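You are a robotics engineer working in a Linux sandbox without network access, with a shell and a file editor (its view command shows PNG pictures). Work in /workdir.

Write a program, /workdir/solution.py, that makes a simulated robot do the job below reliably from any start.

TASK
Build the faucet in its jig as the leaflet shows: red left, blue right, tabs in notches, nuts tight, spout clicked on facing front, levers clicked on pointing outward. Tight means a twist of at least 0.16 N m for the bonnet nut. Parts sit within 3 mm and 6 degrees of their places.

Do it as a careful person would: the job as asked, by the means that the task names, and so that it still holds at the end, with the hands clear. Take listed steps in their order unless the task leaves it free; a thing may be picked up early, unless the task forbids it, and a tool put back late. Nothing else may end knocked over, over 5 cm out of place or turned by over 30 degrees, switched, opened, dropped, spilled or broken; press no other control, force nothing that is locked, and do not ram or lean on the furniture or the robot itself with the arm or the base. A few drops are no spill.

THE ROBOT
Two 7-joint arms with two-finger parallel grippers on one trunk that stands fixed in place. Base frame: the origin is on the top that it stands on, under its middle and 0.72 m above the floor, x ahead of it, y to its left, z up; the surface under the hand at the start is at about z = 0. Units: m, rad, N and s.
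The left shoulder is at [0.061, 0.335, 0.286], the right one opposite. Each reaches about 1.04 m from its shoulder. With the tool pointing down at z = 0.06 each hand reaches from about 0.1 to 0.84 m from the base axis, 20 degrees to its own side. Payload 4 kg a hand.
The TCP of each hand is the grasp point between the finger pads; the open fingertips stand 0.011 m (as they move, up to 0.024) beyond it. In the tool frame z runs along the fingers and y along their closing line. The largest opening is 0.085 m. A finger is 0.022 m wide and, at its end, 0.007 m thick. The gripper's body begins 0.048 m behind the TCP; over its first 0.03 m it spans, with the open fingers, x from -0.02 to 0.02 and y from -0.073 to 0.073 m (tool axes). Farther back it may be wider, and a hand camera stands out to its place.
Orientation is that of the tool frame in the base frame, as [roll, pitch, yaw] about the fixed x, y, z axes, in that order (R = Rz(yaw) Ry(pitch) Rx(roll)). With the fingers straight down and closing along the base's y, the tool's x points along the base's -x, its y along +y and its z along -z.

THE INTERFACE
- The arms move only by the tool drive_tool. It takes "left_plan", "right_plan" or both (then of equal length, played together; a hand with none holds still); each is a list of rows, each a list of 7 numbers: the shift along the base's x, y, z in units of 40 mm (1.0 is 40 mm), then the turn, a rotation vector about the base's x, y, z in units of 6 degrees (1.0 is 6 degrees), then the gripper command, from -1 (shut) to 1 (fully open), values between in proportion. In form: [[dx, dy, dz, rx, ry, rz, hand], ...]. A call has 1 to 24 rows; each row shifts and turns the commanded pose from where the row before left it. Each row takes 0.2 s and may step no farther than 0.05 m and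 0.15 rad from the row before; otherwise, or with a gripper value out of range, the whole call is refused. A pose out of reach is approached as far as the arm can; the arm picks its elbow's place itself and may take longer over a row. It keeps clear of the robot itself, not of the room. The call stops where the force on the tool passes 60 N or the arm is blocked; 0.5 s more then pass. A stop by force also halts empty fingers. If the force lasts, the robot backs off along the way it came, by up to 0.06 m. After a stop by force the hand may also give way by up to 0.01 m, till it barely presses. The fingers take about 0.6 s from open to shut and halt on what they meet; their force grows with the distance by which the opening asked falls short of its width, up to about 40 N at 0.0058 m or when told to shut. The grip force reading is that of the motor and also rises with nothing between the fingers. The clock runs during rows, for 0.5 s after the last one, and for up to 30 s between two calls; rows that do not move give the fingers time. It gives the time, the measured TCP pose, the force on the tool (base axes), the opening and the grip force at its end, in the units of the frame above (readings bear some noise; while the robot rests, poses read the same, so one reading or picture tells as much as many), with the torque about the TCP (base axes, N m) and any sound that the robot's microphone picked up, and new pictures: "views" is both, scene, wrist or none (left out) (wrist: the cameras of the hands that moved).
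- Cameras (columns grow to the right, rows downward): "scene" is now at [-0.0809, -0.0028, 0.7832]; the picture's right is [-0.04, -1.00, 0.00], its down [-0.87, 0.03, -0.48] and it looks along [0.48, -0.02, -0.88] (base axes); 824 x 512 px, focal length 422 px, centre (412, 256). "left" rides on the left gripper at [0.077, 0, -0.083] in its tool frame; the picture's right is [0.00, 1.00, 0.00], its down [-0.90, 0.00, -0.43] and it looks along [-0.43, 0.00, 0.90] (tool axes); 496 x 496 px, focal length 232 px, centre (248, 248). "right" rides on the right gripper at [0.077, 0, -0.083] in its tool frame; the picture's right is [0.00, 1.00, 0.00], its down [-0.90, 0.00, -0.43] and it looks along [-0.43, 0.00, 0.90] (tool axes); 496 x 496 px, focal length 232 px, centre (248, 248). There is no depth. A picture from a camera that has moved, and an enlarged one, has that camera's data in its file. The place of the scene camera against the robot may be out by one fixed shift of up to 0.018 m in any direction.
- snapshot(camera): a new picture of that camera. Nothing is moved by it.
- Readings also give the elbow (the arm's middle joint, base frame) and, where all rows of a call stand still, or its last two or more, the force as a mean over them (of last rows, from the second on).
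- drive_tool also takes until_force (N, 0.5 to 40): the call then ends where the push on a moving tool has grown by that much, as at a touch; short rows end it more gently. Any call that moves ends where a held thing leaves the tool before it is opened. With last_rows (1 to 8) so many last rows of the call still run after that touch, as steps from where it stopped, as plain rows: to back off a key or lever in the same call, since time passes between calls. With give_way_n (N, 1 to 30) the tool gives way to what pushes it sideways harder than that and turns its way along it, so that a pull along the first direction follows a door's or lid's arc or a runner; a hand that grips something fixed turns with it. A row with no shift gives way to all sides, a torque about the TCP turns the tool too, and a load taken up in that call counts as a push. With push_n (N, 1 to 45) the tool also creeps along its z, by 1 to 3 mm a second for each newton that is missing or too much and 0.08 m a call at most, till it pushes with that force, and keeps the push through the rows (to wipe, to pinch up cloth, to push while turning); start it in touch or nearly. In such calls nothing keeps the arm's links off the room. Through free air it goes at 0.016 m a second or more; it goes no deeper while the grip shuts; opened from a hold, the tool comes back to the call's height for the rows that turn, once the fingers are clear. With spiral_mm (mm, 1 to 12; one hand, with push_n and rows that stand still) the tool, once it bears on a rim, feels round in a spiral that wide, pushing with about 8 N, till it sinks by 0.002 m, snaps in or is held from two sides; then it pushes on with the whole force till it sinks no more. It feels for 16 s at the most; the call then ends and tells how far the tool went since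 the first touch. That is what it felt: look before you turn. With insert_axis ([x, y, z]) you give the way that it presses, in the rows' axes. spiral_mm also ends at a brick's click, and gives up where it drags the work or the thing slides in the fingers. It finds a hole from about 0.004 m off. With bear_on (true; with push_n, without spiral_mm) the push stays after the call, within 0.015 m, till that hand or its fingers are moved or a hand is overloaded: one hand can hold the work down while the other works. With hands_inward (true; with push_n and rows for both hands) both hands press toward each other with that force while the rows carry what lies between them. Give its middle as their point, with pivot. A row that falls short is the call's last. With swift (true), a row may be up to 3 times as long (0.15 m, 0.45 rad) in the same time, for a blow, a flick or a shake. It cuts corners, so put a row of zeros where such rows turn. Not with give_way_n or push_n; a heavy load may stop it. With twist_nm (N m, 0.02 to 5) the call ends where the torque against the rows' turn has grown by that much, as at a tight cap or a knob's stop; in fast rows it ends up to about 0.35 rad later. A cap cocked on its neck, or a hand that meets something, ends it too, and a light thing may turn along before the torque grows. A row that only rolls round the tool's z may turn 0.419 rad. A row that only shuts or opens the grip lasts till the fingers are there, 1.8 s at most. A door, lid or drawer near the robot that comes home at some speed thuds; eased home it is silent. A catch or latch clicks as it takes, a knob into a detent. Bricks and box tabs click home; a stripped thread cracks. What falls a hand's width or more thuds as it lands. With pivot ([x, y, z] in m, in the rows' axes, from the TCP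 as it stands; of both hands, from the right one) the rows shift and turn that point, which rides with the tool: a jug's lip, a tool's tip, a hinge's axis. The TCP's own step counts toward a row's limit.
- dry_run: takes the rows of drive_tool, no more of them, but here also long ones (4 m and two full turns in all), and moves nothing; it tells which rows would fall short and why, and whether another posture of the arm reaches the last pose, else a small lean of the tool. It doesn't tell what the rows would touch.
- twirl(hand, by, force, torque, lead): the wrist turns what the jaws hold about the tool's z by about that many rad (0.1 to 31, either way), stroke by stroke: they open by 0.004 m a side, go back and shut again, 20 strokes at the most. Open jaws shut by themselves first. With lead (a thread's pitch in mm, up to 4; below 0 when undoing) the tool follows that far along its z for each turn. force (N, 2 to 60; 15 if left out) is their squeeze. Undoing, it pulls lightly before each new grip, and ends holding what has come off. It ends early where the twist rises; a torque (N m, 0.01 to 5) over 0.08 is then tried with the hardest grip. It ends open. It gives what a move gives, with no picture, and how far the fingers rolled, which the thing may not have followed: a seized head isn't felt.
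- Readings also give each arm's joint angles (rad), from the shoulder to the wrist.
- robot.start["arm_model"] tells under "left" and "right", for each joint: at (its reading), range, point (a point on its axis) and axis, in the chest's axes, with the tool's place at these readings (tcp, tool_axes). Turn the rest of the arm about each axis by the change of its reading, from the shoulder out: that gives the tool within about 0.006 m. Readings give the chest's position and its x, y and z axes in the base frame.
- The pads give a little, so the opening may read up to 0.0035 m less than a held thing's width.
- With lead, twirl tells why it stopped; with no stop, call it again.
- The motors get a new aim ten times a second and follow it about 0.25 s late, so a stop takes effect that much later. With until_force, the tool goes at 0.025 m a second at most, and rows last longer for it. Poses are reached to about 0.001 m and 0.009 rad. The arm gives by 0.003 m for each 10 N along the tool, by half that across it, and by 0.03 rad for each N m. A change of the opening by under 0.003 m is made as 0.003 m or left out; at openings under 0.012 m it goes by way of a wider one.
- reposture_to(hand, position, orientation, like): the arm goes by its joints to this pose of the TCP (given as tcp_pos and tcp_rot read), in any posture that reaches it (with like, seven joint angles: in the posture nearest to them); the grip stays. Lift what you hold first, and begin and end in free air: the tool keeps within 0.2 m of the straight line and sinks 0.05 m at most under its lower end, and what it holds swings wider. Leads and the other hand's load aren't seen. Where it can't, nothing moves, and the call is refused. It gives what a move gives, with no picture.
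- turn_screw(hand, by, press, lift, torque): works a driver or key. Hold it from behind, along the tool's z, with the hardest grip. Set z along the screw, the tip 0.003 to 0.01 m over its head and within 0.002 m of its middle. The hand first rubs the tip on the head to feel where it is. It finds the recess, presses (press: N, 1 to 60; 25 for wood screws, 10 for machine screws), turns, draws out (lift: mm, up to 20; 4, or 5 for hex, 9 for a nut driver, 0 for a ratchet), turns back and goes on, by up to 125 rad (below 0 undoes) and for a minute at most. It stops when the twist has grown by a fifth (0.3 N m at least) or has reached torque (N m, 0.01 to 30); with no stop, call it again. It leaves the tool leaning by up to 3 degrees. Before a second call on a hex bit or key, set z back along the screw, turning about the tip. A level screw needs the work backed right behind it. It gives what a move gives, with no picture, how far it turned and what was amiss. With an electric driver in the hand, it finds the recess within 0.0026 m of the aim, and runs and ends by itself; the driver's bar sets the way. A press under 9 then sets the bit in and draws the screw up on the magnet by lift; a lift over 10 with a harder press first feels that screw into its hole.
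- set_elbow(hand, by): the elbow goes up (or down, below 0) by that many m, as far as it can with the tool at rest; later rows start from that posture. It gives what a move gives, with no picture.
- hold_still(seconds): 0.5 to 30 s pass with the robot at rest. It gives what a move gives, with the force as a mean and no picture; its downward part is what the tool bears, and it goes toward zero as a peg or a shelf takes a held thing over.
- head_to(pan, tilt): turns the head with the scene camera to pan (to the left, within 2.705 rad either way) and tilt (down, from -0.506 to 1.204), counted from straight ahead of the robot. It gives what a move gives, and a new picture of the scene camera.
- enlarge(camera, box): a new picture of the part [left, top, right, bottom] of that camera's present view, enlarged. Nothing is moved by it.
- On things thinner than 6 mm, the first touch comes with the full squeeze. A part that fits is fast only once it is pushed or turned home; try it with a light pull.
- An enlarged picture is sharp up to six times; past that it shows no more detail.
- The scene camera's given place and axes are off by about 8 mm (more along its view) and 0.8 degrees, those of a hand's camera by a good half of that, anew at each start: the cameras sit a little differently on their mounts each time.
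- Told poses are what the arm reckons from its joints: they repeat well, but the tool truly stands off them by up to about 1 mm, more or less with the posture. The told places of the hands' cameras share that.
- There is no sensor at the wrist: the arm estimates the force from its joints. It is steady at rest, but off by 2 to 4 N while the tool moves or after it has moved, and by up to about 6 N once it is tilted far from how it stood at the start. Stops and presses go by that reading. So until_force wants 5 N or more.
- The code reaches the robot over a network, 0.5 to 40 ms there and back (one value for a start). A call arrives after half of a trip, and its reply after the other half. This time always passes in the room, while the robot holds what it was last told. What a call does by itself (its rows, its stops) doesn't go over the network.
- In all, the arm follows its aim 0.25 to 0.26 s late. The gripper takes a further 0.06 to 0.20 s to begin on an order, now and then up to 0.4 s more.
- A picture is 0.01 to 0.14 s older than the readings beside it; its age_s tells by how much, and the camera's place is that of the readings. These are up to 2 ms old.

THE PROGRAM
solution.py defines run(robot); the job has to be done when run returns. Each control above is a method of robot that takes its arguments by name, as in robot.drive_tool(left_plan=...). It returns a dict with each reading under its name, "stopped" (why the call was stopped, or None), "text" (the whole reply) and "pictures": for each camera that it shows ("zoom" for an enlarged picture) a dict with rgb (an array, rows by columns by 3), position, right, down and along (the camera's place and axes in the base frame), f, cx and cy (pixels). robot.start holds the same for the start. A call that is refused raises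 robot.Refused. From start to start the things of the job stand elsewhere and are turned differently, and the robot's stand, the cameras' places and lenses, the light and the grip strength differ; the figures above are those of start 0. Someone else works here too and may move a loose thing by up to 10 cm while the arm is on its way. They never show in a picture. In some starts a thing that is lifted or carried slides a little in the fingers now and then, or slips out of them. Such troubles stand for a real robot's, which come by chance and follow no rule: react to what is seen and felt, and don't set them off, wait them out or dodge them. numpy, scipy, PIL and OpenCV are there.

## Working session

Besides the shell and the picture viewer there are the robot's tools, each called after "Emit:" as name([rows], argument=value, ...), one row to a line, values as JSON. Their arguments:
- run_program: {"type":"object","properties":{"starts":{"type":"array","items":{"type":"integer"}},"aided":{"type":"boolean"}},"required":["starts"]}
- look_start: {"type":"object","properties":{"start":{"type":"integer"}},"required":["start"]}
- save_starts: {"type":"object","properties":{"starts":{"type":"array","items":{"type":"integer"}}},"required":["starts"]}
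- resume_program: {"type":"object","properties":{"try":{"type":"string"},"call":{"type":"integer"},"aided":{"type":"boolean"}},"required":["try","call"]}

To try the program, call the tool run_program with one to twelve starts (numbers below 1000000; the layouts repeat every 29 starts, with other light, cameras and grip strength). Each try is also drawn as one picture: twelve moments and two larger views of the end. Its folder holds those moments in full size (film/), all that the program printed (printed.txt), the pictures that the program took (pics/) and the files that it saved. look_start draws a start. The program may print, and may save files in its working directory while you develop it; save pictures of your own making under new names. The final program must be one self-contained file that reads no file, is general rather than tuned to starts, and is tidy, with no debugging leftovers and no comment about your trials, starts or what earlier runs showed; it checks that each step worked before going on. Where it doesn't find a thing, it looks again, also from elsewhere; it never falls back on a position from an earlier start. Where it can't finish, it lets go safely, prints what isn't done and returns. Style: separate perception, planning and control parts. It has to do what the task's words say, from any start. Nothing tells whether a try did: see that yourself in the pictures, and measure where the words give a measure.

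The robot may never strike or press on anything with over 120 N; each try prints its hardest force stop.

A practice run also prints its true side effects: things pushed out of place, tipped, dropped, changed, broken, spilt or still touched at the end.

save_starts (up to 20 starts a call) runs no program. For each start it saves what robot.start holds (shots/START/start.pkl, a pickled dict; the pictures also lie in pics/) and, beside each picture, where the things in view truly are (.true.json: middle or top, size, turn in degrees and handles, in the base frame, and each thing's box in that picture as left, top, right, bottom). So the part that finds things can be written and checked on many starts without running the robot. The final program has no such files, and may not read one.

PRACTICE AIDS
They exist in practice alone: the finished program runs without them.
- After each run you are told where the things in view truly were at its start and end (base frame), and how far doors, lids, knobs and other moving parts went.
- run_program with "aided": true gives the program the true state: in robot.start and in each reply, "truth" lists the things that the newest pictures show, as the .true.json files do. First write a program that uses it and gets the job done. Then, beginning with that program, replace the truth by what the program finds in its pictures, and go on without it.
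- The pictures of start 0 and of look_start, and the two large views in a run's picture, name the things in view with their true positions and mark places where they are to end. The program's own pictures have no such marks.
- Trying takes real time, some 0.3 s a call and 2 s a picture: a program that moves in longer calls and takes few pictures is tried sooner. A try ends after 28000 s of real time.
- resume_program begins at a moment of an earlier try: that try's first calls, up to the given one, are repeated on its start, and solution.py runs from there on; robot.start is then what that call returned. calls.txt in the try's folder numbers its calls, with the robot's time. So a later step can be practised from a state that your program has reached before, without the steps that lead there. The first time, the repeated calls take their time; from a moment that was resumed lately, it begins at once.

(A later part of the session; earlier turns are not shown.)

```bash
cd /workdir && cat src/c_perception.py
```

```text
# ======================================================================================
# Perception: the shapes are searched for in pictures, then fitted to the edges there.
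# ======================================================================================

LEAST_QUALITY = 0.28     # a fit that scores less is not taken for the part


class Lens:
    """What is learnt about a camera: how it sits on its mount, and its colour cast."""

    def __init__(self):
        self.offset = np.eye(4)
        self.gains = np.ones(3, np.float32)


class View:
    """A picture with its camera's data. `hand` is the gripper that may hide things in it."""

    def __init__(self, picture, lens, hand=None):
        self.rgb, self.lens, self.hand = picture['rgb'], lens, hand
        self.told = shift(*np.multiply(picture['position'], 1000))
        self.told[:3, :3] = np.transpose([picture['right'], picture['down'], picture['along']])
        self.focal = picture['f']
        self.centre = np.array([picture['cx'], picture['cy']]) - 0.5

    @property
    def pose(self):
        return self.told @ self.lens.offset

    @property
    def eye(self):
        return self.pose[:3, 3]

    def project(self, points):
        local = apply(inverse(self.pose), points)
        return self.focal * local[..., :2] / np.maximum(local[..., 2:], 1) + self.centre

    def covers(self, points, margin=2):
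        pixels = self.project(points)
        return ((pixels > margin) & (pixels < np.array(self.rgb.shape[1::-1]) - 1 - margin)).all(-1)

    def on_level(self, pixels, height):
        """Where the rays through these pixels reach that height."""
        flat = (np.asarray(pixels) - self.centre) / self.focal
        rays = flat @ self.pose[:3, :2].T + self.pose[:3, 2]
        return self.eye + rays * (height - self.eye[2]) / np.minimum(rays[..., 2:], -1e-3)

    def pixel_size(self, point):
        return apply(inverse(self.pose), point)[2] / self.focal

    def reduced(self, factor):
        """This view with coarser pixels."""
        if factor <= 1:
            return self
        view = View.__new__(View)
        view.lens, view.hand, view.told = self.lens, self.hand, self.told
        view.rgb = cv2.resize(self.rgb, None, fx=1 / factor, fy=1 / factor, interpolation=cv2.INTER_AREA)
        view.focal, view.centre = self.focal / factor, (self.centre + 0.5) / factor - 0.5
        return view

    def gradients(self):
        """Products xx, xy and yy of the relative colour gradient."""
        image = cv2.GaussianBlur(np.log(self.rgb.astype(np.float32) + 25), (0, 0), 0.8)
        gx, gy = (cv2.Scharr(image, -1, *order, scale=1 / 32) for order in ((1, 0), (0, 1)))
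        return np.dstack([(gx * gx).mean(2), (gx * gy).mean(2), (gy * gy).mean(2)])

    def materials(self):
        """For each material, how well each pixel fits it."""
        image = cv2.GaussianBlur(self.rgb.astype(np.float32), (0, 0), 0.6) * self.lens.gains + 6
        red, green, blue = np.moveaxis(image, 2, 0)
        warmth = (red - blue) / (red + blue)
        level = cv2.resize(image.max(2), (16, 16), interpolation=cv2.INTER_AREA)
        level = image.max(2) / np.percentile(level, 25)
        maps = np.zeros((9,) + red.shape, np.float32)
        maps[RED] = ramp(red / green, 1.7, 2.1) * ramp(green / blue, 1.9, 1.6)
        maps[BLUE] = ramp(warmth, -0.1, -0.22)
        maps[BRASS] = ramp(green / blue, 1.6, 2.05) * ramp(red / green, 2.6, 2.0)
        maps[WHITE] = ramp(level, 1.15, 1.6) * ramp(image.min(2), 135, 180) * ramp(warmth, 0.15, 0.1)
        maps[DARK] = ramp(level, 0.8, 0.5)
        maps[STEEL] = np.maximum(ramp(warmth, 0.03, 0.08), maps[WHITE]) * ramp(warmth, 0.26, 0.20)
        maps[MAT] = ramp(np.abs(warmth), 0.16, 0.08) * ramp(image.max(2), 200, 160)
        maps[WOOD] = ramp(warmth, 0.1, 0.2)
        return maps


def sample(image, pixels):
    pixels = np.asarray(pixels, np.float32)
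    if not pixels.size:
        return np.zeros(pixels.shape[:-1] + image.shape[2:], image.dtype)
    return cv2.remap(image, pixels[..., 0], pixels[..., 1], cv2.INTER_LINEAR)


def edge_strength(gradients, nx, ny):
    """The gradient across an edge with this normal, less that along it."""
    xx, xy, yy = np.moveaxis(gradients, -1, 0)
    across = xx * nx * nx + 2 * xy * nx * ny + yy * ny * ny
    return np.sqrt(np.maximum(across - 2 * (xx + yy - across), 0))


def saturate(strength, half):
    return strength ** 2 / (strength ** 2 + half ** 2)


def pick_evenly(weights, count):
    """Indices drawn evenly by weight, and the weight that each stands for."""
    total = np.cumsum(weights)
    if not len(total) or total[-1] <= 0:
        return np.zeros(0, int), np.zeros(0)
    drawn = np.searchsorted(total, (np.arange(count) + (np.arange(count) * 0.618) % 1) * total[-1] / count)
    index, times = np.unique(drawn, return_counts=True)
    return index, times * total[-1] / count


def in_sight(points, view, blockers):
    seen = view.covers(points)
    for thing in [*blockers, *([view.hand] if view.hand else [])]:
        seen[seen] = ~thing.hides(points[seen], view.eye)
    return seen


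class Outline:
    """The edges of a thing that a view should show: points of its frame, normals and weights."""

    def __init__(self, thing, view, blockers=(), count=300):
        edges = thing.shape.edges
        eye = apply(inverse(thing.pose), view.eye)
        rays = unit(edges[:, :3] - eye)
        first, second = dot(edges[:, 6:9], rays) < 0, dot(edges[:, 10:13], rays) < 0
        rim = first != second
        keep = rim | (first & thing.shape.creases)
        edges, rays, rim = edges[keep], rays[keep], rim[keep]
        normals = np.cross(edges[:, 3:6], rays)
        lengths = np.linalg.norm(normals, axis=1)
        smooth = ~thing.shape.creases[keep]
        normals[smooth] = edges[smooth, 6:9] + edges[smooth, 10:13]
        facing = np.maximum(dot(edges[:, 6:9], unit(UP @ thing.pose[:3, :3] - rays)),
                            dot(edges[:, 10:13], unit(UP @ thing.pose[:3, :3] - rays)))
        steel = (edges[:, 9] == STEEL) & (edges[:, 13] == STEEL)
        clarity = np.where(steel & (facing < 0.7), 0.4, 1.0)
        clarity[~rim & (dot(edges[:, 6:9], edges[:, 10:13]) > 0.6) & (edges[:, 9] == edges[:, 13])] *= 0.5
        index, weights = pick_evenly(lengths * clarity, count)
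        points = apply(thing.pose, edges[index, :3])
        seen = ~thing.hides(points, view.eye)
        self.whole = weights[seen].sum()
        seen[seen] = in_sight(points[seen], view, blockers)
        index = index[seen]
        self.points, self.weights, self.normals = edges[index, :3], weights[seen], unit(normals[index])

    def in_picture(self, pose, view):
        """Pixels of the points, and the edges' normals there."""
        pixels = view.project(apply(pose, self.points))
        rays = unit(self.points - apply(inverse(pose), view.eye))
        along = view.project(apply(pose, self.points + 0.1 * np.cross(self.normals, rays))) - pixels
        return pixels, unit(along[:, ::-1] * [1, -1])


def edge_offsets(view, pixels, normals, reach):
    """For each point: how far along its normal a picture edge lies, and how sure that is."""
    steps = np.arange(-np.ceil(2.5 * reach) - 1, np.ceil(2.5 * reach) + 2)
    profile = edge_strength(sample(view.gradients, pixels[:, None] + steps[:, None] * normals[:, None]),
                            normals[:, :1], normals[:, 1:])
    before, peak, after = profile[:, :-2], profile[:, 1:-1], profile[:, 2:]
    offsets = steps[1:-1] + 0.5 * (after - before) / np.maximum(2 * peak - before - after, 1e-6)
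    votes = ((peak > before) & (peak >= after)) * saturate(peak, 0.025)
    votes = votes * np.exp(-0.5 * np.minimum(np.abs(offsets) / reach, 10) ** 2)
    total = votes.sum(1)
    return (votes * offsets).sum(1) / (total + 1e-9), total / (total + 0.15), votes.max(1)


def fit(thing, views, spread, blockers=(), start=2.0, axes=np.eye(4), lens=None, landmark=False):
    """Move a thing till its outline lies on the edges in the views; tell what share was met.

    spread gives the prior's widths for three shifts and three turns along the given axes, and
    start how far off the outline may be. With a lens, its offset on the mount is fitted too.
    The size is left a little free, so that a blurred edge is not taken for a change of depth.
    Two views may each slip a little, as the arm is not just where it says; a landmark sets them right.
    """
    pivot = placed(axes, thing.middle)
    local, first_offset = inverse(pivot) @ thing.pose, lens.offset if lens else None
    pair = [(view, view.centre, view.pixel_size(thing.middle)) for view in views if len(views) == 2]
    widths = np.r_[spread, 0.15, [5, 5, 5, 0.7, 0.7, 0.7] if lens else [0.5, 0.5] * len(pair)]
    change = np.zeros(len(widths))

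    def put(values):
        size = np.diag([1 + values[6] / thing.shape.radius] * 3 + [1])
        thing.pose = pivot @ shift(*values[:3]) @ turn(*values[3:6]) @ size @ local
        if lens:
            lens.offset = first_offset @ shift(*values[7:10]) @ turn(*values[10:])
        for (view, centre, pixel), slip in zip(pair, values[7:].reshape(-1, 2)):
            view.centre = centre + slip / pixel

    for reach in np.geomspace(start, 0.3, 4):
        drawn = [(view, Outline(thing, view, blockers)) for view in views]
        outlines = [(view, outline) for view, outline in drawn if len(outline.points) > 5]
        for _ in range(4 if outlines else 0):
            seen = [outline.in_picture(thing.pose, view) for view, outline in outlines]
            offsets, weights, slopes = [], [], []
            for (view, outline), (pixels, normals) in zip(outlines, seen):
                width = max(reach / view.pixel_size(thing.middle), 1.0)
                offset, sure, _ = edge_offsets(view, pixels, normals, width)
                offsets.append(offset)
                weights.append(sure * outline.weights / 4 / width ** 2)
            for probe in np.eye(len(widths)) * 0.05:
                put(change + probe)
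                slopes.append(np.concatenate([
                    dot(view.project(apply(thing.pose, outline.points)) - pixels, normals) / 0.05
                    for (view, outline), (pixels, normals) in zip(outlines, seen)]))
            offsets, weights, slopes = np.concatenate(offsets), np.concatenate(weights), np.array(slopes)
            change = change + np.linalg.solve(slopes * weights @ slopes.T + np.diag(widths ** -2.0),
                                              slopes @ (weights * offsets) - change / widths ** 2)
            put(change)
    share = support(thing, drawn, 0 if lens else 0.4)
    change[6:7 if lens or landmark else None] = 0
    put(change)
    return share


def support(thing, outlines, least_shown=0.4):
    """The share of a thing's outline that lies on picture edges; less, if little of it is in sight.

    The direction in which the share is least counts, so that a long straight edge fools nothing.
    """
    met, total, angles = 0.0, 1e-6, np.radians(around(12, 180))
    for view, outline in outlines:
        pixels, normals = outline.in_picture(thing.pose, view)
        votes = edge_offsets(view, pixels, normals, max(0.4 / view.pixel_size(thing.middle), 1.0))[2]
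        facing = outline.weights[:, None] * (normals @ [np.cos(angles), np.sin(angles)]) ** 2
        met += outline.weights.sum() * np.min(votes @ facing / (facing.sum(0) + 1e-3))
        total += outline.weights.sum()
    return met / max(total, least_shown * sum(outline.whole for _, outline in outlines))


class Skin:
    """The faces of a thing that a view should show, with their materials."""

    def __init__(self, thing, view, blockers=(), count=40):
        faces = thing.shape.faces
        rays = unit(faces[:, :3] - apply(inverse(thing.pose), view.eye))
        areas, normals = -dot(faces[:, 3:6], rays), unit(faces[:, 3:6])
        mirrored = (rays - 2 * dot(rays, normals)[:, None] * normals) @ thing.pose[2, :3]
        areas = np.maximum(areas, 0) * ((faces[:, 6] != STEEL) | (mirrored > 0.3))
        drawn = [pick_evenly(areas * (faces[:, 6] == material), count) for material in range(RED, WOOD + 1)]
        index, weights = (np.concatenate(column) for column in zip(*drawn))
        seen = in_sight(apply(thing.pose, faces[index, :3]), view, [thing, *blockers])
        self.points, self.weights = faces[index[seen], :3], weights[seen]
        self.materials = faces[index[seen], 6].astype(int)


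class Evidence:
    """A view at a coarser scale, as maps of materials and of edges in eight directions."""
    PAD = 60

    def __init__(self, view, point, pixel):
        self.view = view.reduced(pixel / view.pixel_size(point))
        edges = [saturate(edge_strength(self.view.gradients, np.cos(a), np.sin(a)), 0.035)
                 for a in np.radians(around(8, 180), dtype=np.float32)]
        edges = [cv2.GaussianBlur(edge, (0, 0), 0.9) for edge in edges]
        self.maps = np.pad(np.r_[self.view.materials(), edges], ((0, 0), (self.PAD,) * 2, (self.PAD,) * 2))

    def read(self, channels, pixels, moves):
        """Map values at the pixels (rows) for each move of all of them (columns)."""
        _, height, width = self.maps.shape
        moves = np.round(np.clip(moves, -self.PAD, self.PAD)).astype(int) @ [1, width]
        cells = np.round(pixels + self.PAD).astype(int) @ [1, width] + channels * height * width
        return self.maps.take(cells[:, None] + moves, mode='clip')


def likeness(thing, evidence, moves, blockers=()):
    """How well edges and materials match for each move of a thing, each from 0 to 1."""
    edge_sum, edge_weight = np.zeros(len(moves)), 1e-6
    skin_sum, skin_weight = np.zeros((WOOD + 1, len(moves))), np.zeros(WOOD + 1)
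    for item in evidence:
        view = item.view
        steps = view.project(thing.middle + moves) - view.project(thing.middle)
        outline, skin = Outline(thing, view, blockers, 110), Skin(thing, view, blockers, 30)
        pixels, normals = outline.in_picture(thing.pose, view)
        channels = WOOD + 1 + np.round(heading(normals) / 22.5).astype(int) % 8
        edge_sum += outline.weights.astype(np.float32) @ item.read(channels, pixels, steps)
        edge_weight += outline.weights.sum()
        shares = (skin.materials == np.arange(WOOD + 1)[:, None]) * skin.weights
        skin_sum += shares.astype(np.float32) @ item.read(
            skin.materials, view.project(apply(thing.pose, skin.points)), steps)
        skin_weight += shares.sum(1)
    say = np.minimum(skin_weight / (40 * len(evidence)), 1)
    say[[DARK, STEEL]] *= 0.5
    matches = 0.1 + 0.9 * skin_sum / (skin_weight[:, None] + 1e-6)
    return edge_sum / edge_weight, np.exp((say @ np.log(matches) + 0.1 * np.log(0.5)) / (say.sum() + 0.1))


def search(shape, poses, evidence, moves, blockers=()):
    """Try each pose with each move; give the poses' best places as things, best first."""
    found = []
    for pose in poses:
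        edges, skin = likeness(Thing(shape, pose), evidence, moves, blockers)
        scores = edges * skin
        found.append((scores.max(), Thing(shape, shift(*moves[scores.argmax()]) @ pose)))
    return [thing for _, thing in sorted(found, key=lambda item: -item[0])]


def grid(radius, step, heights=(0,)):
    """Moves that fill a disc, at each of some heights."""
    line = np.arange(-(radius // step), radius // step + 1) * step
    moves = np.array(list(itertools.product(line, line, heights)), float)
    return moves[np.hypot(moves[:, 0], moves[:, 1]) <= radius]


def overlap(first, second, depth=1.8):
    """Whether two things would stand in each other by more than that depth."""
    apart = np.linalg.norm(first.middle - second.middle)
    if apart > first.shape.radius + second.shape.radius:
        return False
    if apart + abs(first.shape.radius - second.shape.radius) < 4:
        return True
    return sum(np.sum(a.distance(b.points, 0.0) < -depth) for a, b in ((first, second), (second, first))) > 14


def quality(thing, views, blockers=()):
    """How well a thing shows in the views just where it is said to be, from 0 to 1."""
    evidence = [Evidence(view, thing.middle, 0.5) for view in views]
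    skin = likeness(thing, evidence, np.zeros((1, 3)), blockers)[1][0]
    return np.sqrt(skin) * support(thing, [(view, Outline(thing, view, blockers)) for view in views])


def could_lie(world, thing, others, leeway):
    """Whether a thing would rest on something and stand in nothing, give or take."""
    if world.is_on_post(thing.pose):
        return True
    others, points = [other for other in others if other is not world.leaflet], thing.points
    gap = min(np.min(points[:, 2] - world.floor(points)), *(other.distance(points).min() for other in others))
    return gap < 3 * leeway and not any(overlap(thing, other, leeway) for other in others)


def locate(world, kind, views, poses, radius, heights, others):
    """The best fit of a kind of part near the poses and among the other things, as (quality, part)."""
    if not views:
        return 0.0, None
    pixel = max(0.6, kind.shape.radius / 50)
    heights, depth = (heights, 3) if len(views) > 1 else ([0], 0.5)
    evidence = [Evidence(view, apply(poses[0], kind.shape.middle), pixel) for view in views]
    found = search(kind.shape, poses, evidence, grid(radius, max(1.5 * pixel, radius / 12), heights),
                   blockers=others if radius < 5 else ())
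    best = 0.0, None
    for thing in itertools.islice((t for t in found[:10] if could_lie(world, t, others, 3.5)), 3):
        part = Part(kind, thing.pose)
        share = fit(part, views, [3, 3, depth, 6, 6, 10], others, start=2.5 * pixel)
        if lean(part.pose) < 10:
            upright = Part(kind, placed(levelled(part.pose), 0))
            upright.pose[:3, 3] = part.middle - upright.middle
            upright_share = fit(upright, views, [2, 2, depth, 0.05, 0.05, 5], others, start=1.0)
            if upright_share > 0.93 * share:
                part, share = upright, upright_share
        share *= np.sqrt(likeness(part, evidence, np.zeros((1, 3)), others)[1][0])
        if share > best[0] and could_lie(world, part, others, 2):
            best = share, part
    return best


def find_board(world, views, radius, yaws, pixel):
    """Search for the board with its jig round its present pose; tell how well it matches."""
    kit = joined(world.board, world.fixtures, world.body)
    evidence = [Evidence(view, kit.middle, pixel) for view in views]
    kit = search(kit.shape, [kit.pose @ turn(z=yaw) for yaw in yaws], evidence, grid(radius, 1.5 * pixel))[0]
    fit(kit, views, [10, 10, 0.01, 0.01, 0.01, 3], start=2 * pixel)
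    world.put_board(kit.pose)
    return likeness(kit, evidence, np.zeros((1, 3)))[1][0]


def balance_colours(world, views):
    """Set the lens's gains so that the mat is grey."""
    spots = apply(world.board.pose, grid(340, 15) + [0, 0, MAT_TOP])
    spots = spots[world.floor(spots) > 0]
    colours = 1.0 + np.concatenate([sample(view.rgb, view.project(spots)[None])[0][view.covers(spots)]
                                    for view in views])
    views[0].lens.gains = (1 / np.median(colours / colours.mean(1, keepdims=True), axis=0)).astype(np.float32)


def calibrate(world, close_views, wide_views):
    """Fit the camera's offset on its mount together with the body, then the board; tell how well."""
    lens, body = close_views[0].lens, world.body
    rows, moves = [], []
    for view in close_views:
        found = search(body.shape, [body.pose], [Evidence(view, body.middle, 0.8)], grid(24, 1.2))[0]
        ray = body.middle - view.eye
        rows.append(np.c_[np.eye(2), -np.c_[np.eye(2), -ray[:2] / ray[2]] @ view.pose[:3, :3]])
        moves.append((found.middle - body.middle)[:2])
    rows, moves = np.concatenate(rows), np.concatenate(moves)
    errors = np.linalg.solve(rows.T @ rows + 0.02 * np.eye(5), rows.T @ moves)
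    body.pose, lens.offset = shift(*errors[:2]) @ body.pose, lens.offset @ shift(*errors[2:])
    for start in (3, 1):
        share = fit(body, close_views + wide_views, [3, 3, 0.3, 0.05, 0.05, 2], start=start, lens=lens)
    world.put_board(levelled(placed(body.pose, body.pose[:3, 3] * [1, 1, 0])) @ inverse(JIG), with_body=False)
    board = joined(world.board, world.fixtures)
    fit(board, wide_views, [2, 2, 0.01, 0.01, 0.01, 1.5], [body], start=4)
    world.put_board(board.pose, with_body=False)
    return share


def align_lens(world, view, seeming):
    """Fit a camera's offset on its mount to the measured board, which seemed to have another pose."""
    view.lens.offset = inverse(view.told) @ world.board.pose @ inverse(seeming) @ view.told
    for start in (6, 3):
        fit(joined(world.board, world.fixtures, world.body), [view], [0.01] * 6, start=start, lens=view.lens)


def unexplained(view, world, found, on_fixtures):
    """A mask of the pixels that show none of the known things, nor the board's rim.

    With on_fixtures, only the outline of the jig and the holders is left out.
    """
    mask = np.ones(view.rgb.shape[:2], np.uint8)
    for thing in [*world.things(but=world.fixtures if on_fixtures else None), *found, view.hand]:
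        for (solid, _), cloud in zip(thing.shape.pieces, thing.shape.clouds):
            cloud = apply(thing.pose, cloud).reshape(solid.grid.shape)
            bends = [cloud[:, k:k + 5] for k in range(0, cloud.shape[1] - 1, 4)]
            for piece in bends if solid.half else [cloud]:
                piece = piece[(piece - view.eye) @ view.pose[:3, 2] > 45]
                if len(piece) > 2:
                    cv2.fillConvexPoly(mask, cv2.convexHull(view.project(piece).astype(np.int32)), 0)
    for thing in (world.board, world.fixtures):
        edges = thing.shape.edges[thing.shape.creases]
        ends = apply(thing.pose, edges[:, None, :3] + edges[:, None, 3:6] * [[-0.5], [0.5]])
        cv2.polylines(mask, view.project(ends[view.covers(ends).any(1)]).astype(np.int32), False, 0, 2)
    return cv2.erode(mask, np.ones((5, 5), np.uint8))


def leads(world, colour, views, masks, count, level=28):
    """The places on the table at which the views show most of a colour that no known thing accounts for.

    Steel mirrors what is round it, so for steel any edge counts.
    """
    square = np.array([[0, 0], [0, 1], [1, 0], [1, 1]])
    corners = np.concatenate([view.on_level(square * view.rgb.shape[1::-1], level) for view in views])
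    low, high = np.clip([corners.min(0), corners.max(0)], [-200, -550, 0], [950, 550, 0])
    cells = np.dstack([*np.meshgrid(np.arange(low[0], high[0], 1.5), np.arange(low[1], high[1], 1.5))])
    cells = np.dstack([cells, np.full(cells.shape[:2], level)])
    total, seen = np.zeros(cells.shape[:2], np.float32), np.full(cells.shape[:2], 0.3, np.float32)
    for view, mask in zip(views, masks):
        if colour == STEEL:
            signs = ramp(np.sqrt(view.gradients[..., 0] + view.gradients[..., 2]), 0.03, 0.09)
        else:
            signs = view.materials()[colour]
        total += sample(signs * mask, view.project(cells))
        seen += view.covers(cells)
    strength = cv2.GaussianBlur(total / seen, (0, 0), 7 if colour == STEEL else 4)
    strength *= (np.abs(apply(inverse(world.board.pose), cells)[..., :2] - [0, -90]) < [425, 250]).all(-1)
    places = []
    while len(places) < count and strength.max() > 0.03:
        place = cells.reshape(-1, 3)[strength.argmax()]
        strength[np.linalg.norm(cells - place, axis=2) < 26] = 0
        places.append(place)
    return places


def best_pair(views, point):
    """Of the views that show a point, the two that show it best and from different sides."""
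    def badness(view):
        hidden = view.hand.hides(point[None], view.eye)[0]
        return np.linalg.norm(view.eye - point) / 300 + (not view.covers(point, 35)) + 2 * hidden

    def sameness(view):
        return ramp(angle_between(view.eye - point, views[0].eye - point), 20, 0)

    views = sorted([view for view in views if view.covers(point)], key=badness)
    return views[:1] + sorted(views[1:], key=lambda view: badness(view) + sameness(view))[:1]


def still_there(world, views, part):
    """Whether wide views show a part where it was last seen, as far as they can tell."""
    pair = best_pair(views, part.middle)
    share, _ = locate(world, part.kind, pair, [part.pose], 2, [0], world.things(but=part))
    return not pair or share > 0.8 * LEAST_QUALITY


def spot_parts(world, views, wanted, fallen=False):
    """Find the wanted kinds of part in wide views; give those found.

    The board's holders are looked at first. With `fallen`, the parts may lie in any attitude,
    with their colour hidden, and on the jig too.
    """
    wanted, found = list(wanted), []

    def is_new(part):
        phantoms = [phantom for phantom in world.phantoms if phantom.kind is part.kind]
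        return not any(overlap(part, other) for other in found + phantoms)

    def accept(candidates):
        for share, part in sorted(candidates, key=lambda item: -item[0]):
            if share > LEAST_QUALITY and part.kind in wanted and is_new(part):
                found.append(part)
                wanted.remove(part.kind)

    def in_holder(kind, holder):
        pose = world.board.pose @ holder
        pair = best_pair(views, apply(pose, kind.shape.middle))
        share, part = locate(world, kind, pair, [pose], 2, [0], world.things())
        return (share, part) if part and np.linalg.norm(part.pose[:3, 3] - pose[:3, 3]) < 4 else (0, None)

    def at_lead(kind, place):
        poses = [world.resting(kind.shape, pose, place) for pose in kind.rests + kind.tumbles * fallen]
        on_jig = fallen and world.fixtures.distance(place[None])[0] < 15
        return locate(world, kind, best_pair(views, place), poses, 6 + 0.6 * kind.shape.radius,
                      np.arange(-12, 65 if on_jig else 13, 4), world.things() + found)

    accept([in_holder(kind, holder) for kind in dict.fromkeys(wanted) for holder in kind.holders])
    for colours in ((RED, BLUE, BRASS, WHITE), (STEEL,), (STEEL,)):
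        masks = [unexplained(view, world, found, fallen) for view in views] if wanted else []
        candidates = []
        for colour in colours:
            sought = [kind for kind in wanted if kind.colour == colour or fallen and colour == STEEL]
            count = len(sought) + 1 + (colour == STEEL) + fallen
            places = leads(world, colour, views, masks, count) if sought else []
            candidates += [at_lead(kind, place) for place in places for kind in dict.fromkeys(sought)]
        accept(candidates)
    return found


def refit_body(world, views, but=None):
    """Fit the body with what is mounted on it, as it can shift a little in the jig."""
    faucet = joined(world.body, *[part for part in world.mounted if part is not but])
    others = [thing for thing in [*world.loose, but] if thing]
    share = fit(faucet, views, [1, 1, 0.1, 0.02, 0.02, 0.7], others, start=1.5, landmark=True)
    world.put_body(faucet.pose)
    return share


def slid_things(part, views, width):
    """The part as it may have slid, swung or spun between the pads, best match first."""
    pinch, found = views[0].hand.pose @ shift(z=fingertip(width) - 8), []
    evidence = [Evidence(view, part.middle, max(0.4, part.shape.radius / 90)) for view in views]
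    pad = apply(pinch, list(itertools.product((-8, 0, 8), [width / 2 - 1], range(-26, 8, 3))))
    steps = np.array(list(itertools.product(np.arange(-3, 3.1, 0.75), [0], np.arange(-6, 6.1, 0.75))))
    changes = [(swing, 0) for swing in np.arange(-45.5, 46, 3.5)] + [(0, spin) for spin in range(-18, 19, 4)]
    slides = (0, -12, 12, -24, 24) if len(views) > 1 else (0, 10)
    for (swing, spin), slide in itertools.product(changes, slides):
        swung = pinch @ turn(y=swing) @ shift(z=slide)
        thing = Thing(part.shape, swung @ inverse(pinch) @ part.pose @ turn(z=spin))
        if thing.distance(pad).min() < 5:
            moves = steps @ swung[:3, :3].T
            scores = likeness(thing, evidence, moves)[0] * (1 - abs(slide) / 300 - abs(swing) / 400)
            found.append((scores.max(), Thing(part.shape, shift(*moves[scores.argmax()]) @ thing.pose)))
    return [thing for _, thing in sorted(found, key=lambda item: -item[0])]


def fit_in_hand(part, views, width):
    """Fit a held part; tell how well it shows. Only edges count, as the hand's shadow changes the colours."""
    tool, others = views[0].hand.pose, slid_things(part, views, width)[:4]
    share = fit(part, views, [0.7, 0.3, 1.2, 1.0, 2.5, 1.5], start=1.2, axes=tool)
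    for slid in others:
        slid_share = fit(slid, views, [1.5, 0.3, 3, 1.0, 4, 3], start=1.2, axes=tool) - 0.06
        if slid_share > share:
            part.pose, share = slid.pose, slid_share
    return share
```

```bash
cd /workdir && cat src/d_planning.py
```

```text
# ======================================================================================
# Planning: the leaflet's steps, grasps, viewpoints and routes.
# ======================================================================================

DOWN = np.diag([-1.0, 1.0, -1.0, 1.0])      # the tool with its fingers straight down
BACK_OFF = 45.0                             # the hand comes in from this far along its own axis
LIFT = 30.0                                 # and takes a part straight up by this much


@dataclass(eq=False)
class Place:
    """Where a part belongs on the body. Heights count from where it is home."""
    name: str
    kind: Kind
    home: np.ndarray       # its pose in the body's frame
    entry: float           # above this height it is free of what it goes on
    engaged: float         # below this height it has found its way
    period: float = 0      # it may be turned by multiples of this; at will, if 0
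    finish: str = ''       # 'press' home, press till it goes 'click', or 'screw' tight
    push: float = 0        # the force with which the fingers that hold it may push it on, N

    def poses(self, world):
        spins = around(round(360 / self.period)) if self.period else around(24)
        return [world.body.pose @ self.home @ turn(z=spin) for spin in spins]

    def error(self, world, pose):
        """How far a pose is off: sideways, in height, leaning, and turned."""
        local = inverse(world.body.pose @ self.home) @ pose
        centre = apply(local, self.kind.shape.middle * UP) - self.kind.shape.middle * UP
        turned = wrap(heading(levelled(local)[:3, 0]), self.period) if self.period else 0.0
        return np.hypot(*centre[:2]), centre[2], lean(local), turned

    def nearest(self, world, pose):
        """The home pose that is least turned from a pose."""
        home = world.body.pose @ self.home
        spin = heading(levelled(inverse(home) @ pose)[:3, 0])
        return home @ turn(z=spin - self.error(world, pose)[3])

    def holds(self, world, pose):
        sideways, height, leaning, _ = self.error(world, pose)
        return sideways < 6 and -4 < height < self.engaged + 1.5 and leaning < 12

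    def is_met(self, world, pose):
        sideways, height, leaning, turned = self.error(world, pose)
        highest = 1.5 if self.finish == 'press' else 2.4
        return sideways < 3 and -3.5 < height < highest and leaning < 6 and abs(turned) < 5


def leaflet_places(kinds):
    """The places in the order of the leaflet's steps."""
    def one(name, kind, home, **details):
        return [Place(name, kinds[kind], home, **details)]

    def pair(kind, height, spins=(0, 0), **details):
        sides = ('left', 'red', -SEAT_X), ('right', 'blue', SEAT_X)
        return [Place(f'{side} {kind.split()[-1]}', kinds[kind.format(colour)],
                      shift(x, 0, height) @ turn(z=spin), **details)
                for (side, colour, x), spin in zip(sides, spins)]

    return (pair('{} cartridge', DECK_TOP, (90, 90), entry=26, engaged=21, period=180,
                 finish='press', push=50)
            + pair('ring', 90, entry=34, engaged=8)
            + pair('nut', 81, entry=43, engaged=8.5, finish='screw')
            + one('collar', 'collar', shift(0, 0, DECK_TOP), entry=40, engaged=5)
            + pair('bell', DECK_TOP, entry=60, engaged=4)
            + one('lift rod', 'rod', shift(0, GUIDE_Y, DECK_TOP), entry=24, engaged=6)
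            + one('spout', 'spout', shift(0, 0, 86) @ turn(z=-90), entry=18, engaged=7, period=360,
                  finish='click', push=50)
            + pair('{} lever', 112.5, (180, 0), entry=12, engaged=5, period=360, finish='click'))


def to_state(pose, near):
    """A tool pose as position, swing of its axis from straight down, and twist near a value."""
    swing = unit(np.cross(-UP, pose[:3, 2])) * angle_between(pose[:3, 2], -UP)
    twist = heading((turn(*-swing) @ pose @ DOWN)[:3, 0])
    return np.r_[pose[:3, 3], swing[:2], near + wrap(twist - near)]


def to_pose(state):
    return shift(*state[:3]) @ turn(*state[3:5]) @ turn(z=state[5]) @ DOWN


class Reach:
    """Which tool poses an arm takes with ease."""
    NEAREST = 248          # the least span from shoulder to wrist
    MOST_ROLL = 173

    def __init__(self, start, hand):
        model = start['arm_model'][hand]
        joints = np.array(model['point']) * 1000
        self.side = 1 if hand == 'left' else -1
        self.shoulder = joints[1] @ start['chest axes'] + np.array(start['chest position']) * 1000
        self.upper, self.lower = np.linalg.norm(joints[[3, 5]] - joints[[1, 3]], axis=1)
        self.wrist = np.linalg.norm(np.array(model['tcp']) * 1000 - joints[5])

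    def arm_line(self, pose):
        return pose[:3, 3] - self.wrist * pose[:3, 2] - self.shoulder

    def state(self, pose, last_joint=0.0):
        """The state of a pose, on the branch of twist that goes with that angle of the last joint."""
        return to_state(pose, heading(self.arm_line(pose)) + self.side * (180 - last_joint))

    def roll(self, state):
        """About how far the last joint is from its middle."""
        return state[5] - heading(self.arm_line(to_pose(state))) - self.side * 180

    def swivel(self, pose, elbow):
        """How far the elbow has swung outward from its highest place."""
        outward = self.side * unit(np.cross(UP, self.arm_line(pose)))
        upward = self.side * np.cross(unit(self.arm_line(pose)), outward)
        return heading(np.array([upward, outward]) @ (elbow - self.shoulder))

    def strain(self, pose):
        """A cost that grows toward the arm's limits and toward a straight wrist; infinite beyond them."""
        line = self.arm_line(pose)
        span = np.linalg.norm(line)
        slack = self.upper + self.lower - 6 - span
        behind = pose[0, 3] < (-100 if self.side * pose[1, 3] > 30 else 50)
        if slack < 0 or span < self.NEAREST or pose[2, 2] > -0.4 or behind:
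            return np.inf
        along = (span ** 2 + self.upper ** 2 - self.lower ** 2) / (2 * span)
        upward = unit(UP - line * line[2] / span ** 2)
        elbow = along * line / span + np.sqrt(self.upper ** 2 - along ** 2) * upward
        forearm, roll = unit(line - elbow), abs(self.roll(self.state(pose)))
        bend = angle_between(forearm, pose[:3, 2])
        droop = heading(np.array([forearm, np.cross(unit(np.cross(UP, line)), forearm)]) @ pose[:3, 2])
        if bend > 114 or droop < -5 or roll > self.MOST_ROLL:
            return np.inf
        return (2 * ramp(slack, 30, 0) + 2 * ramp(bend, 100, 114) + 3 * ramp(droop, 30, 0)
                + 2 * ramp(roll, 125, 160) + 4 * ramp(roll, 155, self.MOST_ROLL) + roll / 400)


@functools.cache
def hand_points(opening):
    """Points on the hand, and the extra room that each wants: none at the fingertips."""
    points = gripper_shape(opening).points
    return points, 6 * ramp(-points[:, 2], 10, 130)


class Obstacles:
    """What the hand and its load must miss, with a box round each solid for a quick first test."""
    AMPLE = 8.0            # more room than this is not measured

    def __init__(self, world, things):
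        self.world, self.solids, clouds = world, [], []
        for thing in things:
            back = inverse(thing.pose)
            self.solids += [(solid, inward @ back)
                            for (solid, _), inward in zip(thing.shape.pieces, thing.shape.inverses)]
            clouds += [apply(thing.pose, cloud) for cloud in thing.shape.clouds]
        self.low = np.array([cloud.min(0) for cloud in clouds]) - 1.5 * self.AMPLE
        self.high = np.array([cloud.max(0) for cloud in clouds]) + 1.5 * self.AMPLE

    def room(self, points, margins=None):
        """The points' least distance from the things, and from the floor."""
        order = np.argsort(points[:, 2])
        points, margins = points[order], np.zeros(len(points)) if margins is None else margins[order]
        counts = np.searchsorted(points[:, 2], self.high[:, 2])
        low, high = np.minimum.accumulate(points)[counts - 1], np.maximum.accumulate(points)[counts - 1]
        gap = self.AMPLE
        for index in np.flatnonzero((counts > 0) & (low < self.high).all(1) & (high > self.low).all(1)):
            (solid, back), count = self.solids[index], counts[index]
            gap = min(gap, np.min(solid.distance(apply(back, points[:count])) - margins[:count]))
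        count = np.searchsorted(points[:, 2], points[0, 2] + MAT_TOP + self.AMPLE)
        return gap, np.min(points[:count, 2] - self.world.floor(points[:count], 2.5) - margins[:count])

    def hand_room(self, tool, opening):
        points, margins = hand_points(round(opening))
        return self.room(apply(tool, points), margins)


@dataclass(eq=False)
class Grasp:
    shape: Shape
    pose: np.ndarray       # of the tool, in the part's frame
    width: float
    cost: float

    def openings(self):
        """The openings with which the fingers get round the part, widest first, and the room left."""
        def room(opening, back):
            hand = apply(self.pose @ shift(z=-back), hand_points(round(opening))[0])
            return self.shape.distance(hand, 8.0).min()

        if room(self.width + 2, 0) < -1.5:
            return []
        found = [(opening, room(opening, 8)) for opening in np.clip(np.add(self.width, [14, 9, 6]), 14, 85)]
        return [(opening, gap) for opening, gap in found if gap > 0.5]


def access(obstacles, reach, tool, grasp):
    """The cost of the hand's coming to, gripping and leaving a part, and the opening for it."""
    strain = reach.strain(tool) + reach.strain(tool @ shift(z=-BACK_OFF)) / 2
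    if strain == np.inf or not grasp.openings:
        return np.inf, None
    shut, floor = obstacles.hand_room(tool, grasp.width)
    if shut < 0.8 or floor < 0.2:
        return np.inf, None
    shut = min(shut, obstacles.hand_room(shift(z=LIFT) @ tool, grasp.width)[0])
    best, chosen = 0.8, None
    for opening, own in grasp.openings:
        gap = min(shut, own + 1.5)
        for back in (0, 20, BACK_OFF):
            gap = min(gap, obstacles.hand_room(tool @ shift(z=-back), opening)[0]) if gap > best else gap
        if gap > best:
            best, chosen = gap, opening
    if chosen is None:
        return np.inf, None
    tilt = angle_between(tool[:3, 2], -UP)
    return strain + tilt / 40 + 0.35 * max(5 - best, 0) ** 2 + 1.5 * max(2 - floor, 0), chosen


def waist_grasps(part, waist, pitches):
    """The grasps across a waist, with the hand at these angles to its axis."""
    frame, square, extra = np.eye(4), 0, 0
    if waist.crosswise is not None:
        frame, square, extra = waist.crosswise, 90, 2 + waist.low / 14
    level = heading((part.pose @ frame)[2, :3]) if lean(part.pose @ frame) > 8 else 0.0
    spins = waist.spins or {level + spin: 0 for spin in around(24)}
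    anchor = min(waist.tip + 10, (max(waist.tip, waist.low) + waist.high) / 2)
    axis = apply(frame, np.outer(np.linspace(waist.low, waist.high, 30), UP))
    wanted = min(waist.high - max(waist.tip, waist.low), 16)
    pitches = {sign * pitch for pitch in pitches for sign in (1, -1)} - {-180}
    for pitch, spin in itertools.product(pitches, spins):
        pose = frame @ shift(z=anchor) @ turn(z=spin) @ turn(y=pitch) @ DOWN
        on_pad = apply(inverse(pose), axis)
        for less in (0, 1.3, 3, 5.5, 8, 10.5) if (part.pose @ pose)[2, 2] < -0.4 else ():
            depth = anchor - waist.tip - less
            between_pads = (np.abs(on_pad[:, 0]) < 10.5) & (on_pad[:, 2] < depth - 0.3)
            covered = between_pads.mean() * (waist.high - waist.low)
            if covered > 0.45 * wanted:
                cost = extra + spins[spin] + abs(abs(pitch) - square) / 25 + 4 * max(1 - covered / wanted, 0)
                tool = pose @ shift(z=depth - fingertip(waist.width))
                yield Grasp(part.shape, tool, waist.width, cost + 0.12 * less)


def end_grasps(part):
    """The grasps by the two ends of a part that lies."""
    length, level = part.shape.high[2], heading(part.pose[2, :3])
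    for sign, roll, depth in itertools.product((1, -1), range(-30, 31, 10), (6, 3.5)):
        pose = shift(z=length / 2) @ turn(z=level + roll) @ turn(y=90) @ turn(z=90 * sign) @ DOWN
        cost = 6 + abs(roll) / 20 - depth / 3
        yield Grasp(part.shape, pose @ shift(z=depth - fingertip(length)), length, cost)


def grasps(part, pitch_limit=None):
    """All the ways to take a part; with a limit, only those that suit for mounting it."""
    kind, pitches = part.kind, (0, 10, 20, 30, 40, 50, 60, 75, 90, 105, 120, 135, 150, 180)
    if pitch_limit is not None:
        return list(waist_grasps(part, kind.waists[0], [pitch for pitch in pitches if pitch <= pitch_limit]))
    found = [grasp for waist in kind.waists for grasp in waist_grasps(part, waist, pitches)]
    return found + list(end_grasps(part) if 70 < lean(part.pose) < 110 and part.shape.high[2] < 80 else ())


@dataclass
class Transfer:
    grasp: Grasp
    opening: float         # of the fingers on the way in
    goal: np.ndarray       # where the part goes
    release: float         # the opening with which it is let go
    cost: float


def plan_transfer(world, reach, part, options, goals_for, allowed=lambda transfer: True):
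    """A cheap way to take a part with one of the grasps and to put it at one of that grasp's goals.

    goals_for(grasp) lists them as (cost, pose). The search is best first, with a guess for the
    costs that have not been worked out yet.
    """
    obstacles, guess, known = Obstacles(world, world.things(but=part)), 0.7, {}

    def access_at(pose, grasp):
        tool = pose @ grasp.pose
        key = (*np.round(tool[:3], 2).flat, grasp.width, len(grasp.openings))
        if key not in known:
            known[key] = access(obstacles, reach, tool, grasp)
        return known[key]

    def stages(grasp):
        """Give ever better estimates of a grasp's cost, and then its transfer."""
        yield grasp.cost + reach.strain(part.pose @ grasp.pose) + 2 * guess, None
        taking, opening = access_at(part.pose, grasp)
        taking += grasp.cost
        yield taking + guess, None
        best = Transfer(grasp, opening, None, 0, np.inf)
        goals = [(cost + reach.strain(goal @ grasp.pose), cost, goal) for cost, goal in goals_for(grasp)]
        for least, cost, goal in sorted(goals, key=lambda item: item[0]):
            if taking + least + guess >= best.cost:
                break
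            yield taking + least + guess, None
            leaving, release = access_at(shift(z=2 - min(part.kind.waists[0].tip, 0)) @ goal, grasp)
            if taking + cost + leaving < best.cost:
                best = Transfer(grasp, opening, goal, release, taking + cost + leaving)
        yield best.cost, best

    queue = sorted((grasp.cost + 2 * guess, k, stages(grasp), None) for k, grasp in enumerate(options))
    refusals = 0
    while queue and queue[0][0] < np.inf and refusals < 20:
        _, index, estimates, transfer = heapq.heappop(queue)
        if transfer is None:
            cost, transfer = next(estimates)
            heapq.heappush(queue, (cost, index, estimates, transfer))
        elif allowed(transfer):
            return transfer
        else:
            refusals += 1
    return None


def free_spots(world, reach, part, count=3):
    """Places on the mat or the table near it with most room round them."""
    rows = -215, -60, -20, 20, 60
    spots = apply(world.board.pose, [(x, y, 0) for x in range(-240, 241, 30) for y in rows])
    others = [thing.points for thing in world.things(but=part) if thing is not world.leaflet]
    others = np.concatenate(others)[:, :2]
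    costs = [-min(np.linalg.norm(others - spot[:2], axis=1).min(), 90)
             + abs(np.linalg.norm(spot[:2] - reach.shoulder[:2]) - 430) / 6 for spot in spots]
    chosen = []
    for spot in spots[np.argsort(costs)]:
        if len(chosen) < count and all(np.linalg.norm(spot - other) > 80 for other in chosen):
            chosen.append(spot)
    return chosen


def letting_go(world, grasp, attitude, leeway, spots):
    """Goals from which a held part settles in an attitude, at spots given as (cost, place, spin).

    To spare the hand a steep tilt, the part may be askew by the leeway and a little off the floor.
    """
    axis = (attitude @ grasp.pose)[:3, 2]
    askew = np.clip(angle_between(axis, -UP) - 48, 0, leeway)
    pose = placed(turn(*unit(np.cross(axis, -UP)) * askew) @ attitude, 0)
    pose[:3, 3] = -np.r_[apply(pose, grasp.shape.middle)[:2], apply(pose, grasp.shape.points)[:, 2].min()]
    hand = apply(pose @ grasp.pose, hand_points(round(grasp.width + 6))[0])
    drop = np.clip(-hand[:, 2].min(), 0, leeway / 4)
    return [(cost + askew / 8 + drop / 2, shift(*place[:2], world.floor(place) + drop) @ turn(z=spin) @ pose)
            for cost, place, spin in spots]


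def plan_mounting(world, reach, part, place, allowed=lambda transfer: True):
    goals = [(0, pose) for pose in place.poses(world)]
    return plan_transfer(world, reach, part, grasps(part, part.kind.pitch), lambda grasp: goals, allowed)


def plan_standing(world, reach, part, allowed=lambda transfer: True):
    """Stand a part upright in a free spot."""
    places, leeway = free_spots(world, reach, part), part.kind.steadiness
    spots = [(rank, place, spin) for rank, place in enumerate(places) for spin in around(12)]
    options = [grasp for grasp in grasps(part) if angle_between(grasp.pose[:3, 2], -UP) < 62 + leeway]
    return plan_transfer(world, reach, part, options,
                         lambda grasp: letting_go(world, grasp, np.eye(4), leeway, spots), allowed)


def plan_laying(world, reach, part, then, allowed=lambda transfer: True):
    """Lay a part down in a free spot, so that then() has a plan for it from there."""
    if 70 < lean(part.pose) < 110:
        lying = [placed(part.pose, 0)]
    else:
        lying = [pose for pose in part.kind.tumbles if 80 < lean(pose) < 100]
        lying = list({round(heading(pose[2, :3])): pose for pose in lying}.values())
    first, places, spots = part.pose, free_spots(world, reach, part, 2), [[] for _ in lying]
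    for attitude, ranked in zip(lying, spots):
        for (rank, place), spin in itertools.product(enumerate(places), around(8)):
            part.pose = world.resting(part.shape, turn(z=spin) @ attitude, place)
            onward = then()
            ranked += [(rank + onward.cost, place, spin)] if onward else []
    part.pose = first

    def goals_for(grasp):
        return [goal for attitude, ranked in zip(lying, spots)
                for goal in letting_go(world, grasp, attitude, 30, ranked)]

    return plan_transfer(world, reach, part, grasps(part), goals_for, allowed)


def plan_step(world, reach, part, place, allowed=lambda transfer: True):
    """The next move toward a part's place, and whether that move mounts it."""
    can_stand = part.kind.steadiness > 0
    direct = plan_mounting(world, reach, part, place, allowed)
    if direct and (direct.cost < 9 or not can_stand or part.staged):
        return direct, True
    standing = plan_standing(world, reach, part, allowed) if can_stand else None
    if direct and (not standing or direct.cost < standing.cost + 3):
        return direct, True
    if standing and (standing.cost < 16 or part.staged):
        return standing, False
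    then = (functools.partial(plan_standing, world, reach, part) if can_stand
            else functools.partial(plan_mounting, world, reach, part, place))
    laying = plan_laying(world, reach, part, then, allowed)
    return (laying if laying and (not standing or laying.cost < standing.cost + 8) else standing), False


def plan_touch(world, reach, part):
    """A pose in which the shut fingers bear on the top of a part's axis."""
    on_axis = part.shape.points[np.hypot(*part.shape.points[:, :2].T) < 3]
    top = apply(part.pose, on_axis[:, 2].max() * UP)
    tools = [to_pose([*top + fingertip(0) * UP, 0, 0, twist]) for twist in around(24)]
    obstacles = Obstacles(world, world.things(but=part))
    costs = [reach.strain(tool) - obstacles.hand_room(shift(z=-4) @ tool, 0)[0] for tool in tools]
    return tools[int(np.argmin(costs))]


def plan_sweep(world, reach, now, round_):
    """Tool poses, aims and radii for pictures of the board and round it; each round stands elsewhere."""
    board, stops = world.board.pose, []
    forward, sideways, radius = ((0, 0, 225), (-110, 25, 260), (60, -25, 260))[round_ % 3]
    for x, aim in ((-230, -255), (-140, -195), (-45, -70), (45, 70), (140, 195), (230, 255)):
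        tool = board @ shift(x + sideways, forward - 55, 310) @ turn(z=90) @ DOWN
        while reach.strain(tool) > 4 and tool[2, 3] > 150:
            tool[:3, 3] += 8 * unit(np.r_[reach.shoulder[0] + 300, reach.shoulder[1] / 2, 100] - tool[:3, 3])
        stops.append((tool, apply(board, [aim, forward - 75, 0]), radius))
    return sorted(stops, key=lambda stop: stop[1][0], reverse=bool(now[0, 3] > board[0, 3]))


def plan_calibration(world):
    """Tool poses, aims and radii for pictures of the body from all sides."""
    body = world.body.pose
    return [(body @ shift(z=height) @ turn(z=twist) @ DOWN, apply(body, 85 * UP), 80)
            for twist, height in ((90, 260), (170, 200), (260, 200), (10, 200))]


def plan_views(world, reach, mount, thing, now, radius):
    """Tool poses from which the hand's camera sees a thing from different sides."""
    target, others = thing.middle, world.things(but=thing)
    obstacles = Obstacles(world, [*others, thing])
    facing = apply(thing.pose, thing.shape.points[::max(len(thing.shape.points) // 40, 1)])
    height = max(facing[:, 2].max() + 75, 185)
    tools = np.array([placed(turn(z=twist) @ DOWN, [*target[:2], height] + move)
                      for twist in around(12) for move in grid(240, 48, (0, 60, 120))])
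    cameras = tools @ mount
    rays = target - cameras[:, :3, 3]
    local = np.einsum('nij,ni->nj', cameras[:, :3, :3], rays)
    usable = (np.abs(local[:, :2]) + 0.8 * radius < 1.05 * local[:, 2:]).all(1)
    tools, cameras, rays = tools[usable], cameras[usable], rays[usable]
    fixed = (np.linalg.norm(rays, axis=1) / 120 + np.abs(angle_between(rays, -UP) - 20) / 15
             + 2 * ramp(tools[:, 0, 3], 200, 50))
    chosen, taken = [], []
    for _ in range(2):
        costs = (fixed + np.linalg.norm(tools[:, :3, 3] - now[:3, 3], axis=1) / 400
                 + angle_between(tools[:, :3, 0], now[:3, 0]) / 120)
        for ray in taken:
            costs = costs + 6 * ramp(angle_between(rays, ray), 36, 8)
        best = np.inf, None
        for index in np.argsort(costs):
            if costs[index] > best[0] - 0.3:
                break
            cost = costs[index] + reach.strain(tools[index])
            if cost < best[0] and min(obstacles.hand_room(tools[index], 85)) >= Obstacles.AMPLE:
                hidden = np.any([other.hides(facing, cameras[index, :3, 3])
                                 for other in [*others, Thing(gripper_shape(85), tools[index])]], axis=0)
                best = min(best, (cost + 6 * hidden.mean(), index))
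        if best[1] is not None:
            now = tools[best[1]]
            chosen.append(now)
            taken.append(rays[best[1]])
    return chosen


def between(first, second, step, angle):
    """States evenly spaced from one to the other, the first left out."""
    change = second - first
    count = max(np.linalg.norm(change[:3]) / step, np.linalg.norm(change[3:]) / angle, 1)
    return np.linspace(first, second, int(np.ceil(count)) + 1)[1:]


def scattered_states(reach, *ends):
    """States within reach, strewn round the ends of a route and over the room before the shoulder."""
    random, states = np.random.default_rng(0), []
    for end in ends:
        spreads = np.repeat([0.4, 1.0], 30)[:, None] * [80, 80, 40, 0, 0, 30]
        states += list(end + [0, 0, 30, 0, 0, 0] + random.normal(0, spreads))
    for x, y, z, roll in random.uniform([0, 0, 150, -150], [450, 260, 320, 150], (60, 4)):
        state = np.array([x, reach.side * y, z, 0, 0, 0])
        states.append(state + np.r_[np.zeros(5), roll - reach.roll(state)])
    return [state for state in states if reach.strain(to_pose(state)) < np.inf]


def shortest_way(states, is_free):
    """Corners from the first state to the second by way of the others. Legs are tested as they come up."""
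    lengths = np.linalg.norm(np.array(states)[:, None] - states, axis=2) + 20
    tested = set()
    while True:
        following, way = dijkstra(lengths, indices=1, return_predecessors=True)[1], [0]
        if following[0] < 0:
            return None
        while way[-1] != 1:
            way.append(following[way[-1]])
        for first, second in itertools.pairwise(way):
            if (first, second) not in tested and not is_free([states[first], states[second]]):
                lengths[first, second] = lengths[second, first] = np.inf
                break
            tested.add((first, second))
        else:
            return [states[index] for index in way]


def plan_route(world, reach, start, goal, opening, part=None, in_hand=None):
    """Corners of a free way from one state to another: up, across and down, or else by a detour."""
    obstacles = Obstacles(world, world.things(but=part))

    def clearance(state):
        tool = to_pose(state)
        load = obstacles.room(apply(tool @ in_hand, part.shape.points)) if part else ()
        return min(*obstacles.hand_room(tool, opening), *load)

    def raised(state, height):
        state = np.r_[state[:2], max(state[2], height), state[3:]]
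        while np.linalg.norm(reach.arm_line(to_pose(state))) > reach.upper + reach.lower - 4:
            state[:2] -= 4 * unit(reach.arm_line(to_pose(state))[:2])
        return state

    def is_free(corners, wanted):
        for first, second in itertools.pairwise(corners):
            for state in between(first, second, 12, 7):
                least = min(wanted, *(gap - 1 + np.linalg.norm((state - end) * [1, 1, 0.1, 1, 1, 1]) / 12
                                      for gap, end in ends))
                if (clearance(state) < least or abs(reach.roll(state)) > most_roll
                        or np.linalg.norm(reach.arm_line(to_pose(state))) < reach.NEAREST - 3):
                    return False
        return True

    def ways(wanted):
        heights = max(start[2], goal[2], 130) + np.arange(0, 240, 30)
        for height in heights:
            yield [start, raised(start, height), raised(goal, height), goal]
        stations = [raised(end, end[2] + lift) for end in (start, goal) for lift in (30, 70, 120)]
        stations += [state for state in scattered_states(reach, start, goal) if clearance(state) >= wanted]
        yield shortest_way([start, goal, *stations], lambda leg: is_free(leg, wanted))

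    ends = [(clearance(state), state) for state in (start, goal)]
    most_roll = max(reach.MOST_ROLL, *(abs(reach.roll(state)) + 1 for state in (start, goal)))
    if np.linalg.norm(goal - start) < 25 and is_free([start, goal], 4):
        return [goal]
    for wanted in (7.5, 3):
        for corners in ways(wanted):
            if corners and is_free(corners, wanted):
                return [to for from_, to in itertools.pairwise(corners) if np.linalg.norm(to - from_) > 0.5]
    return None
```

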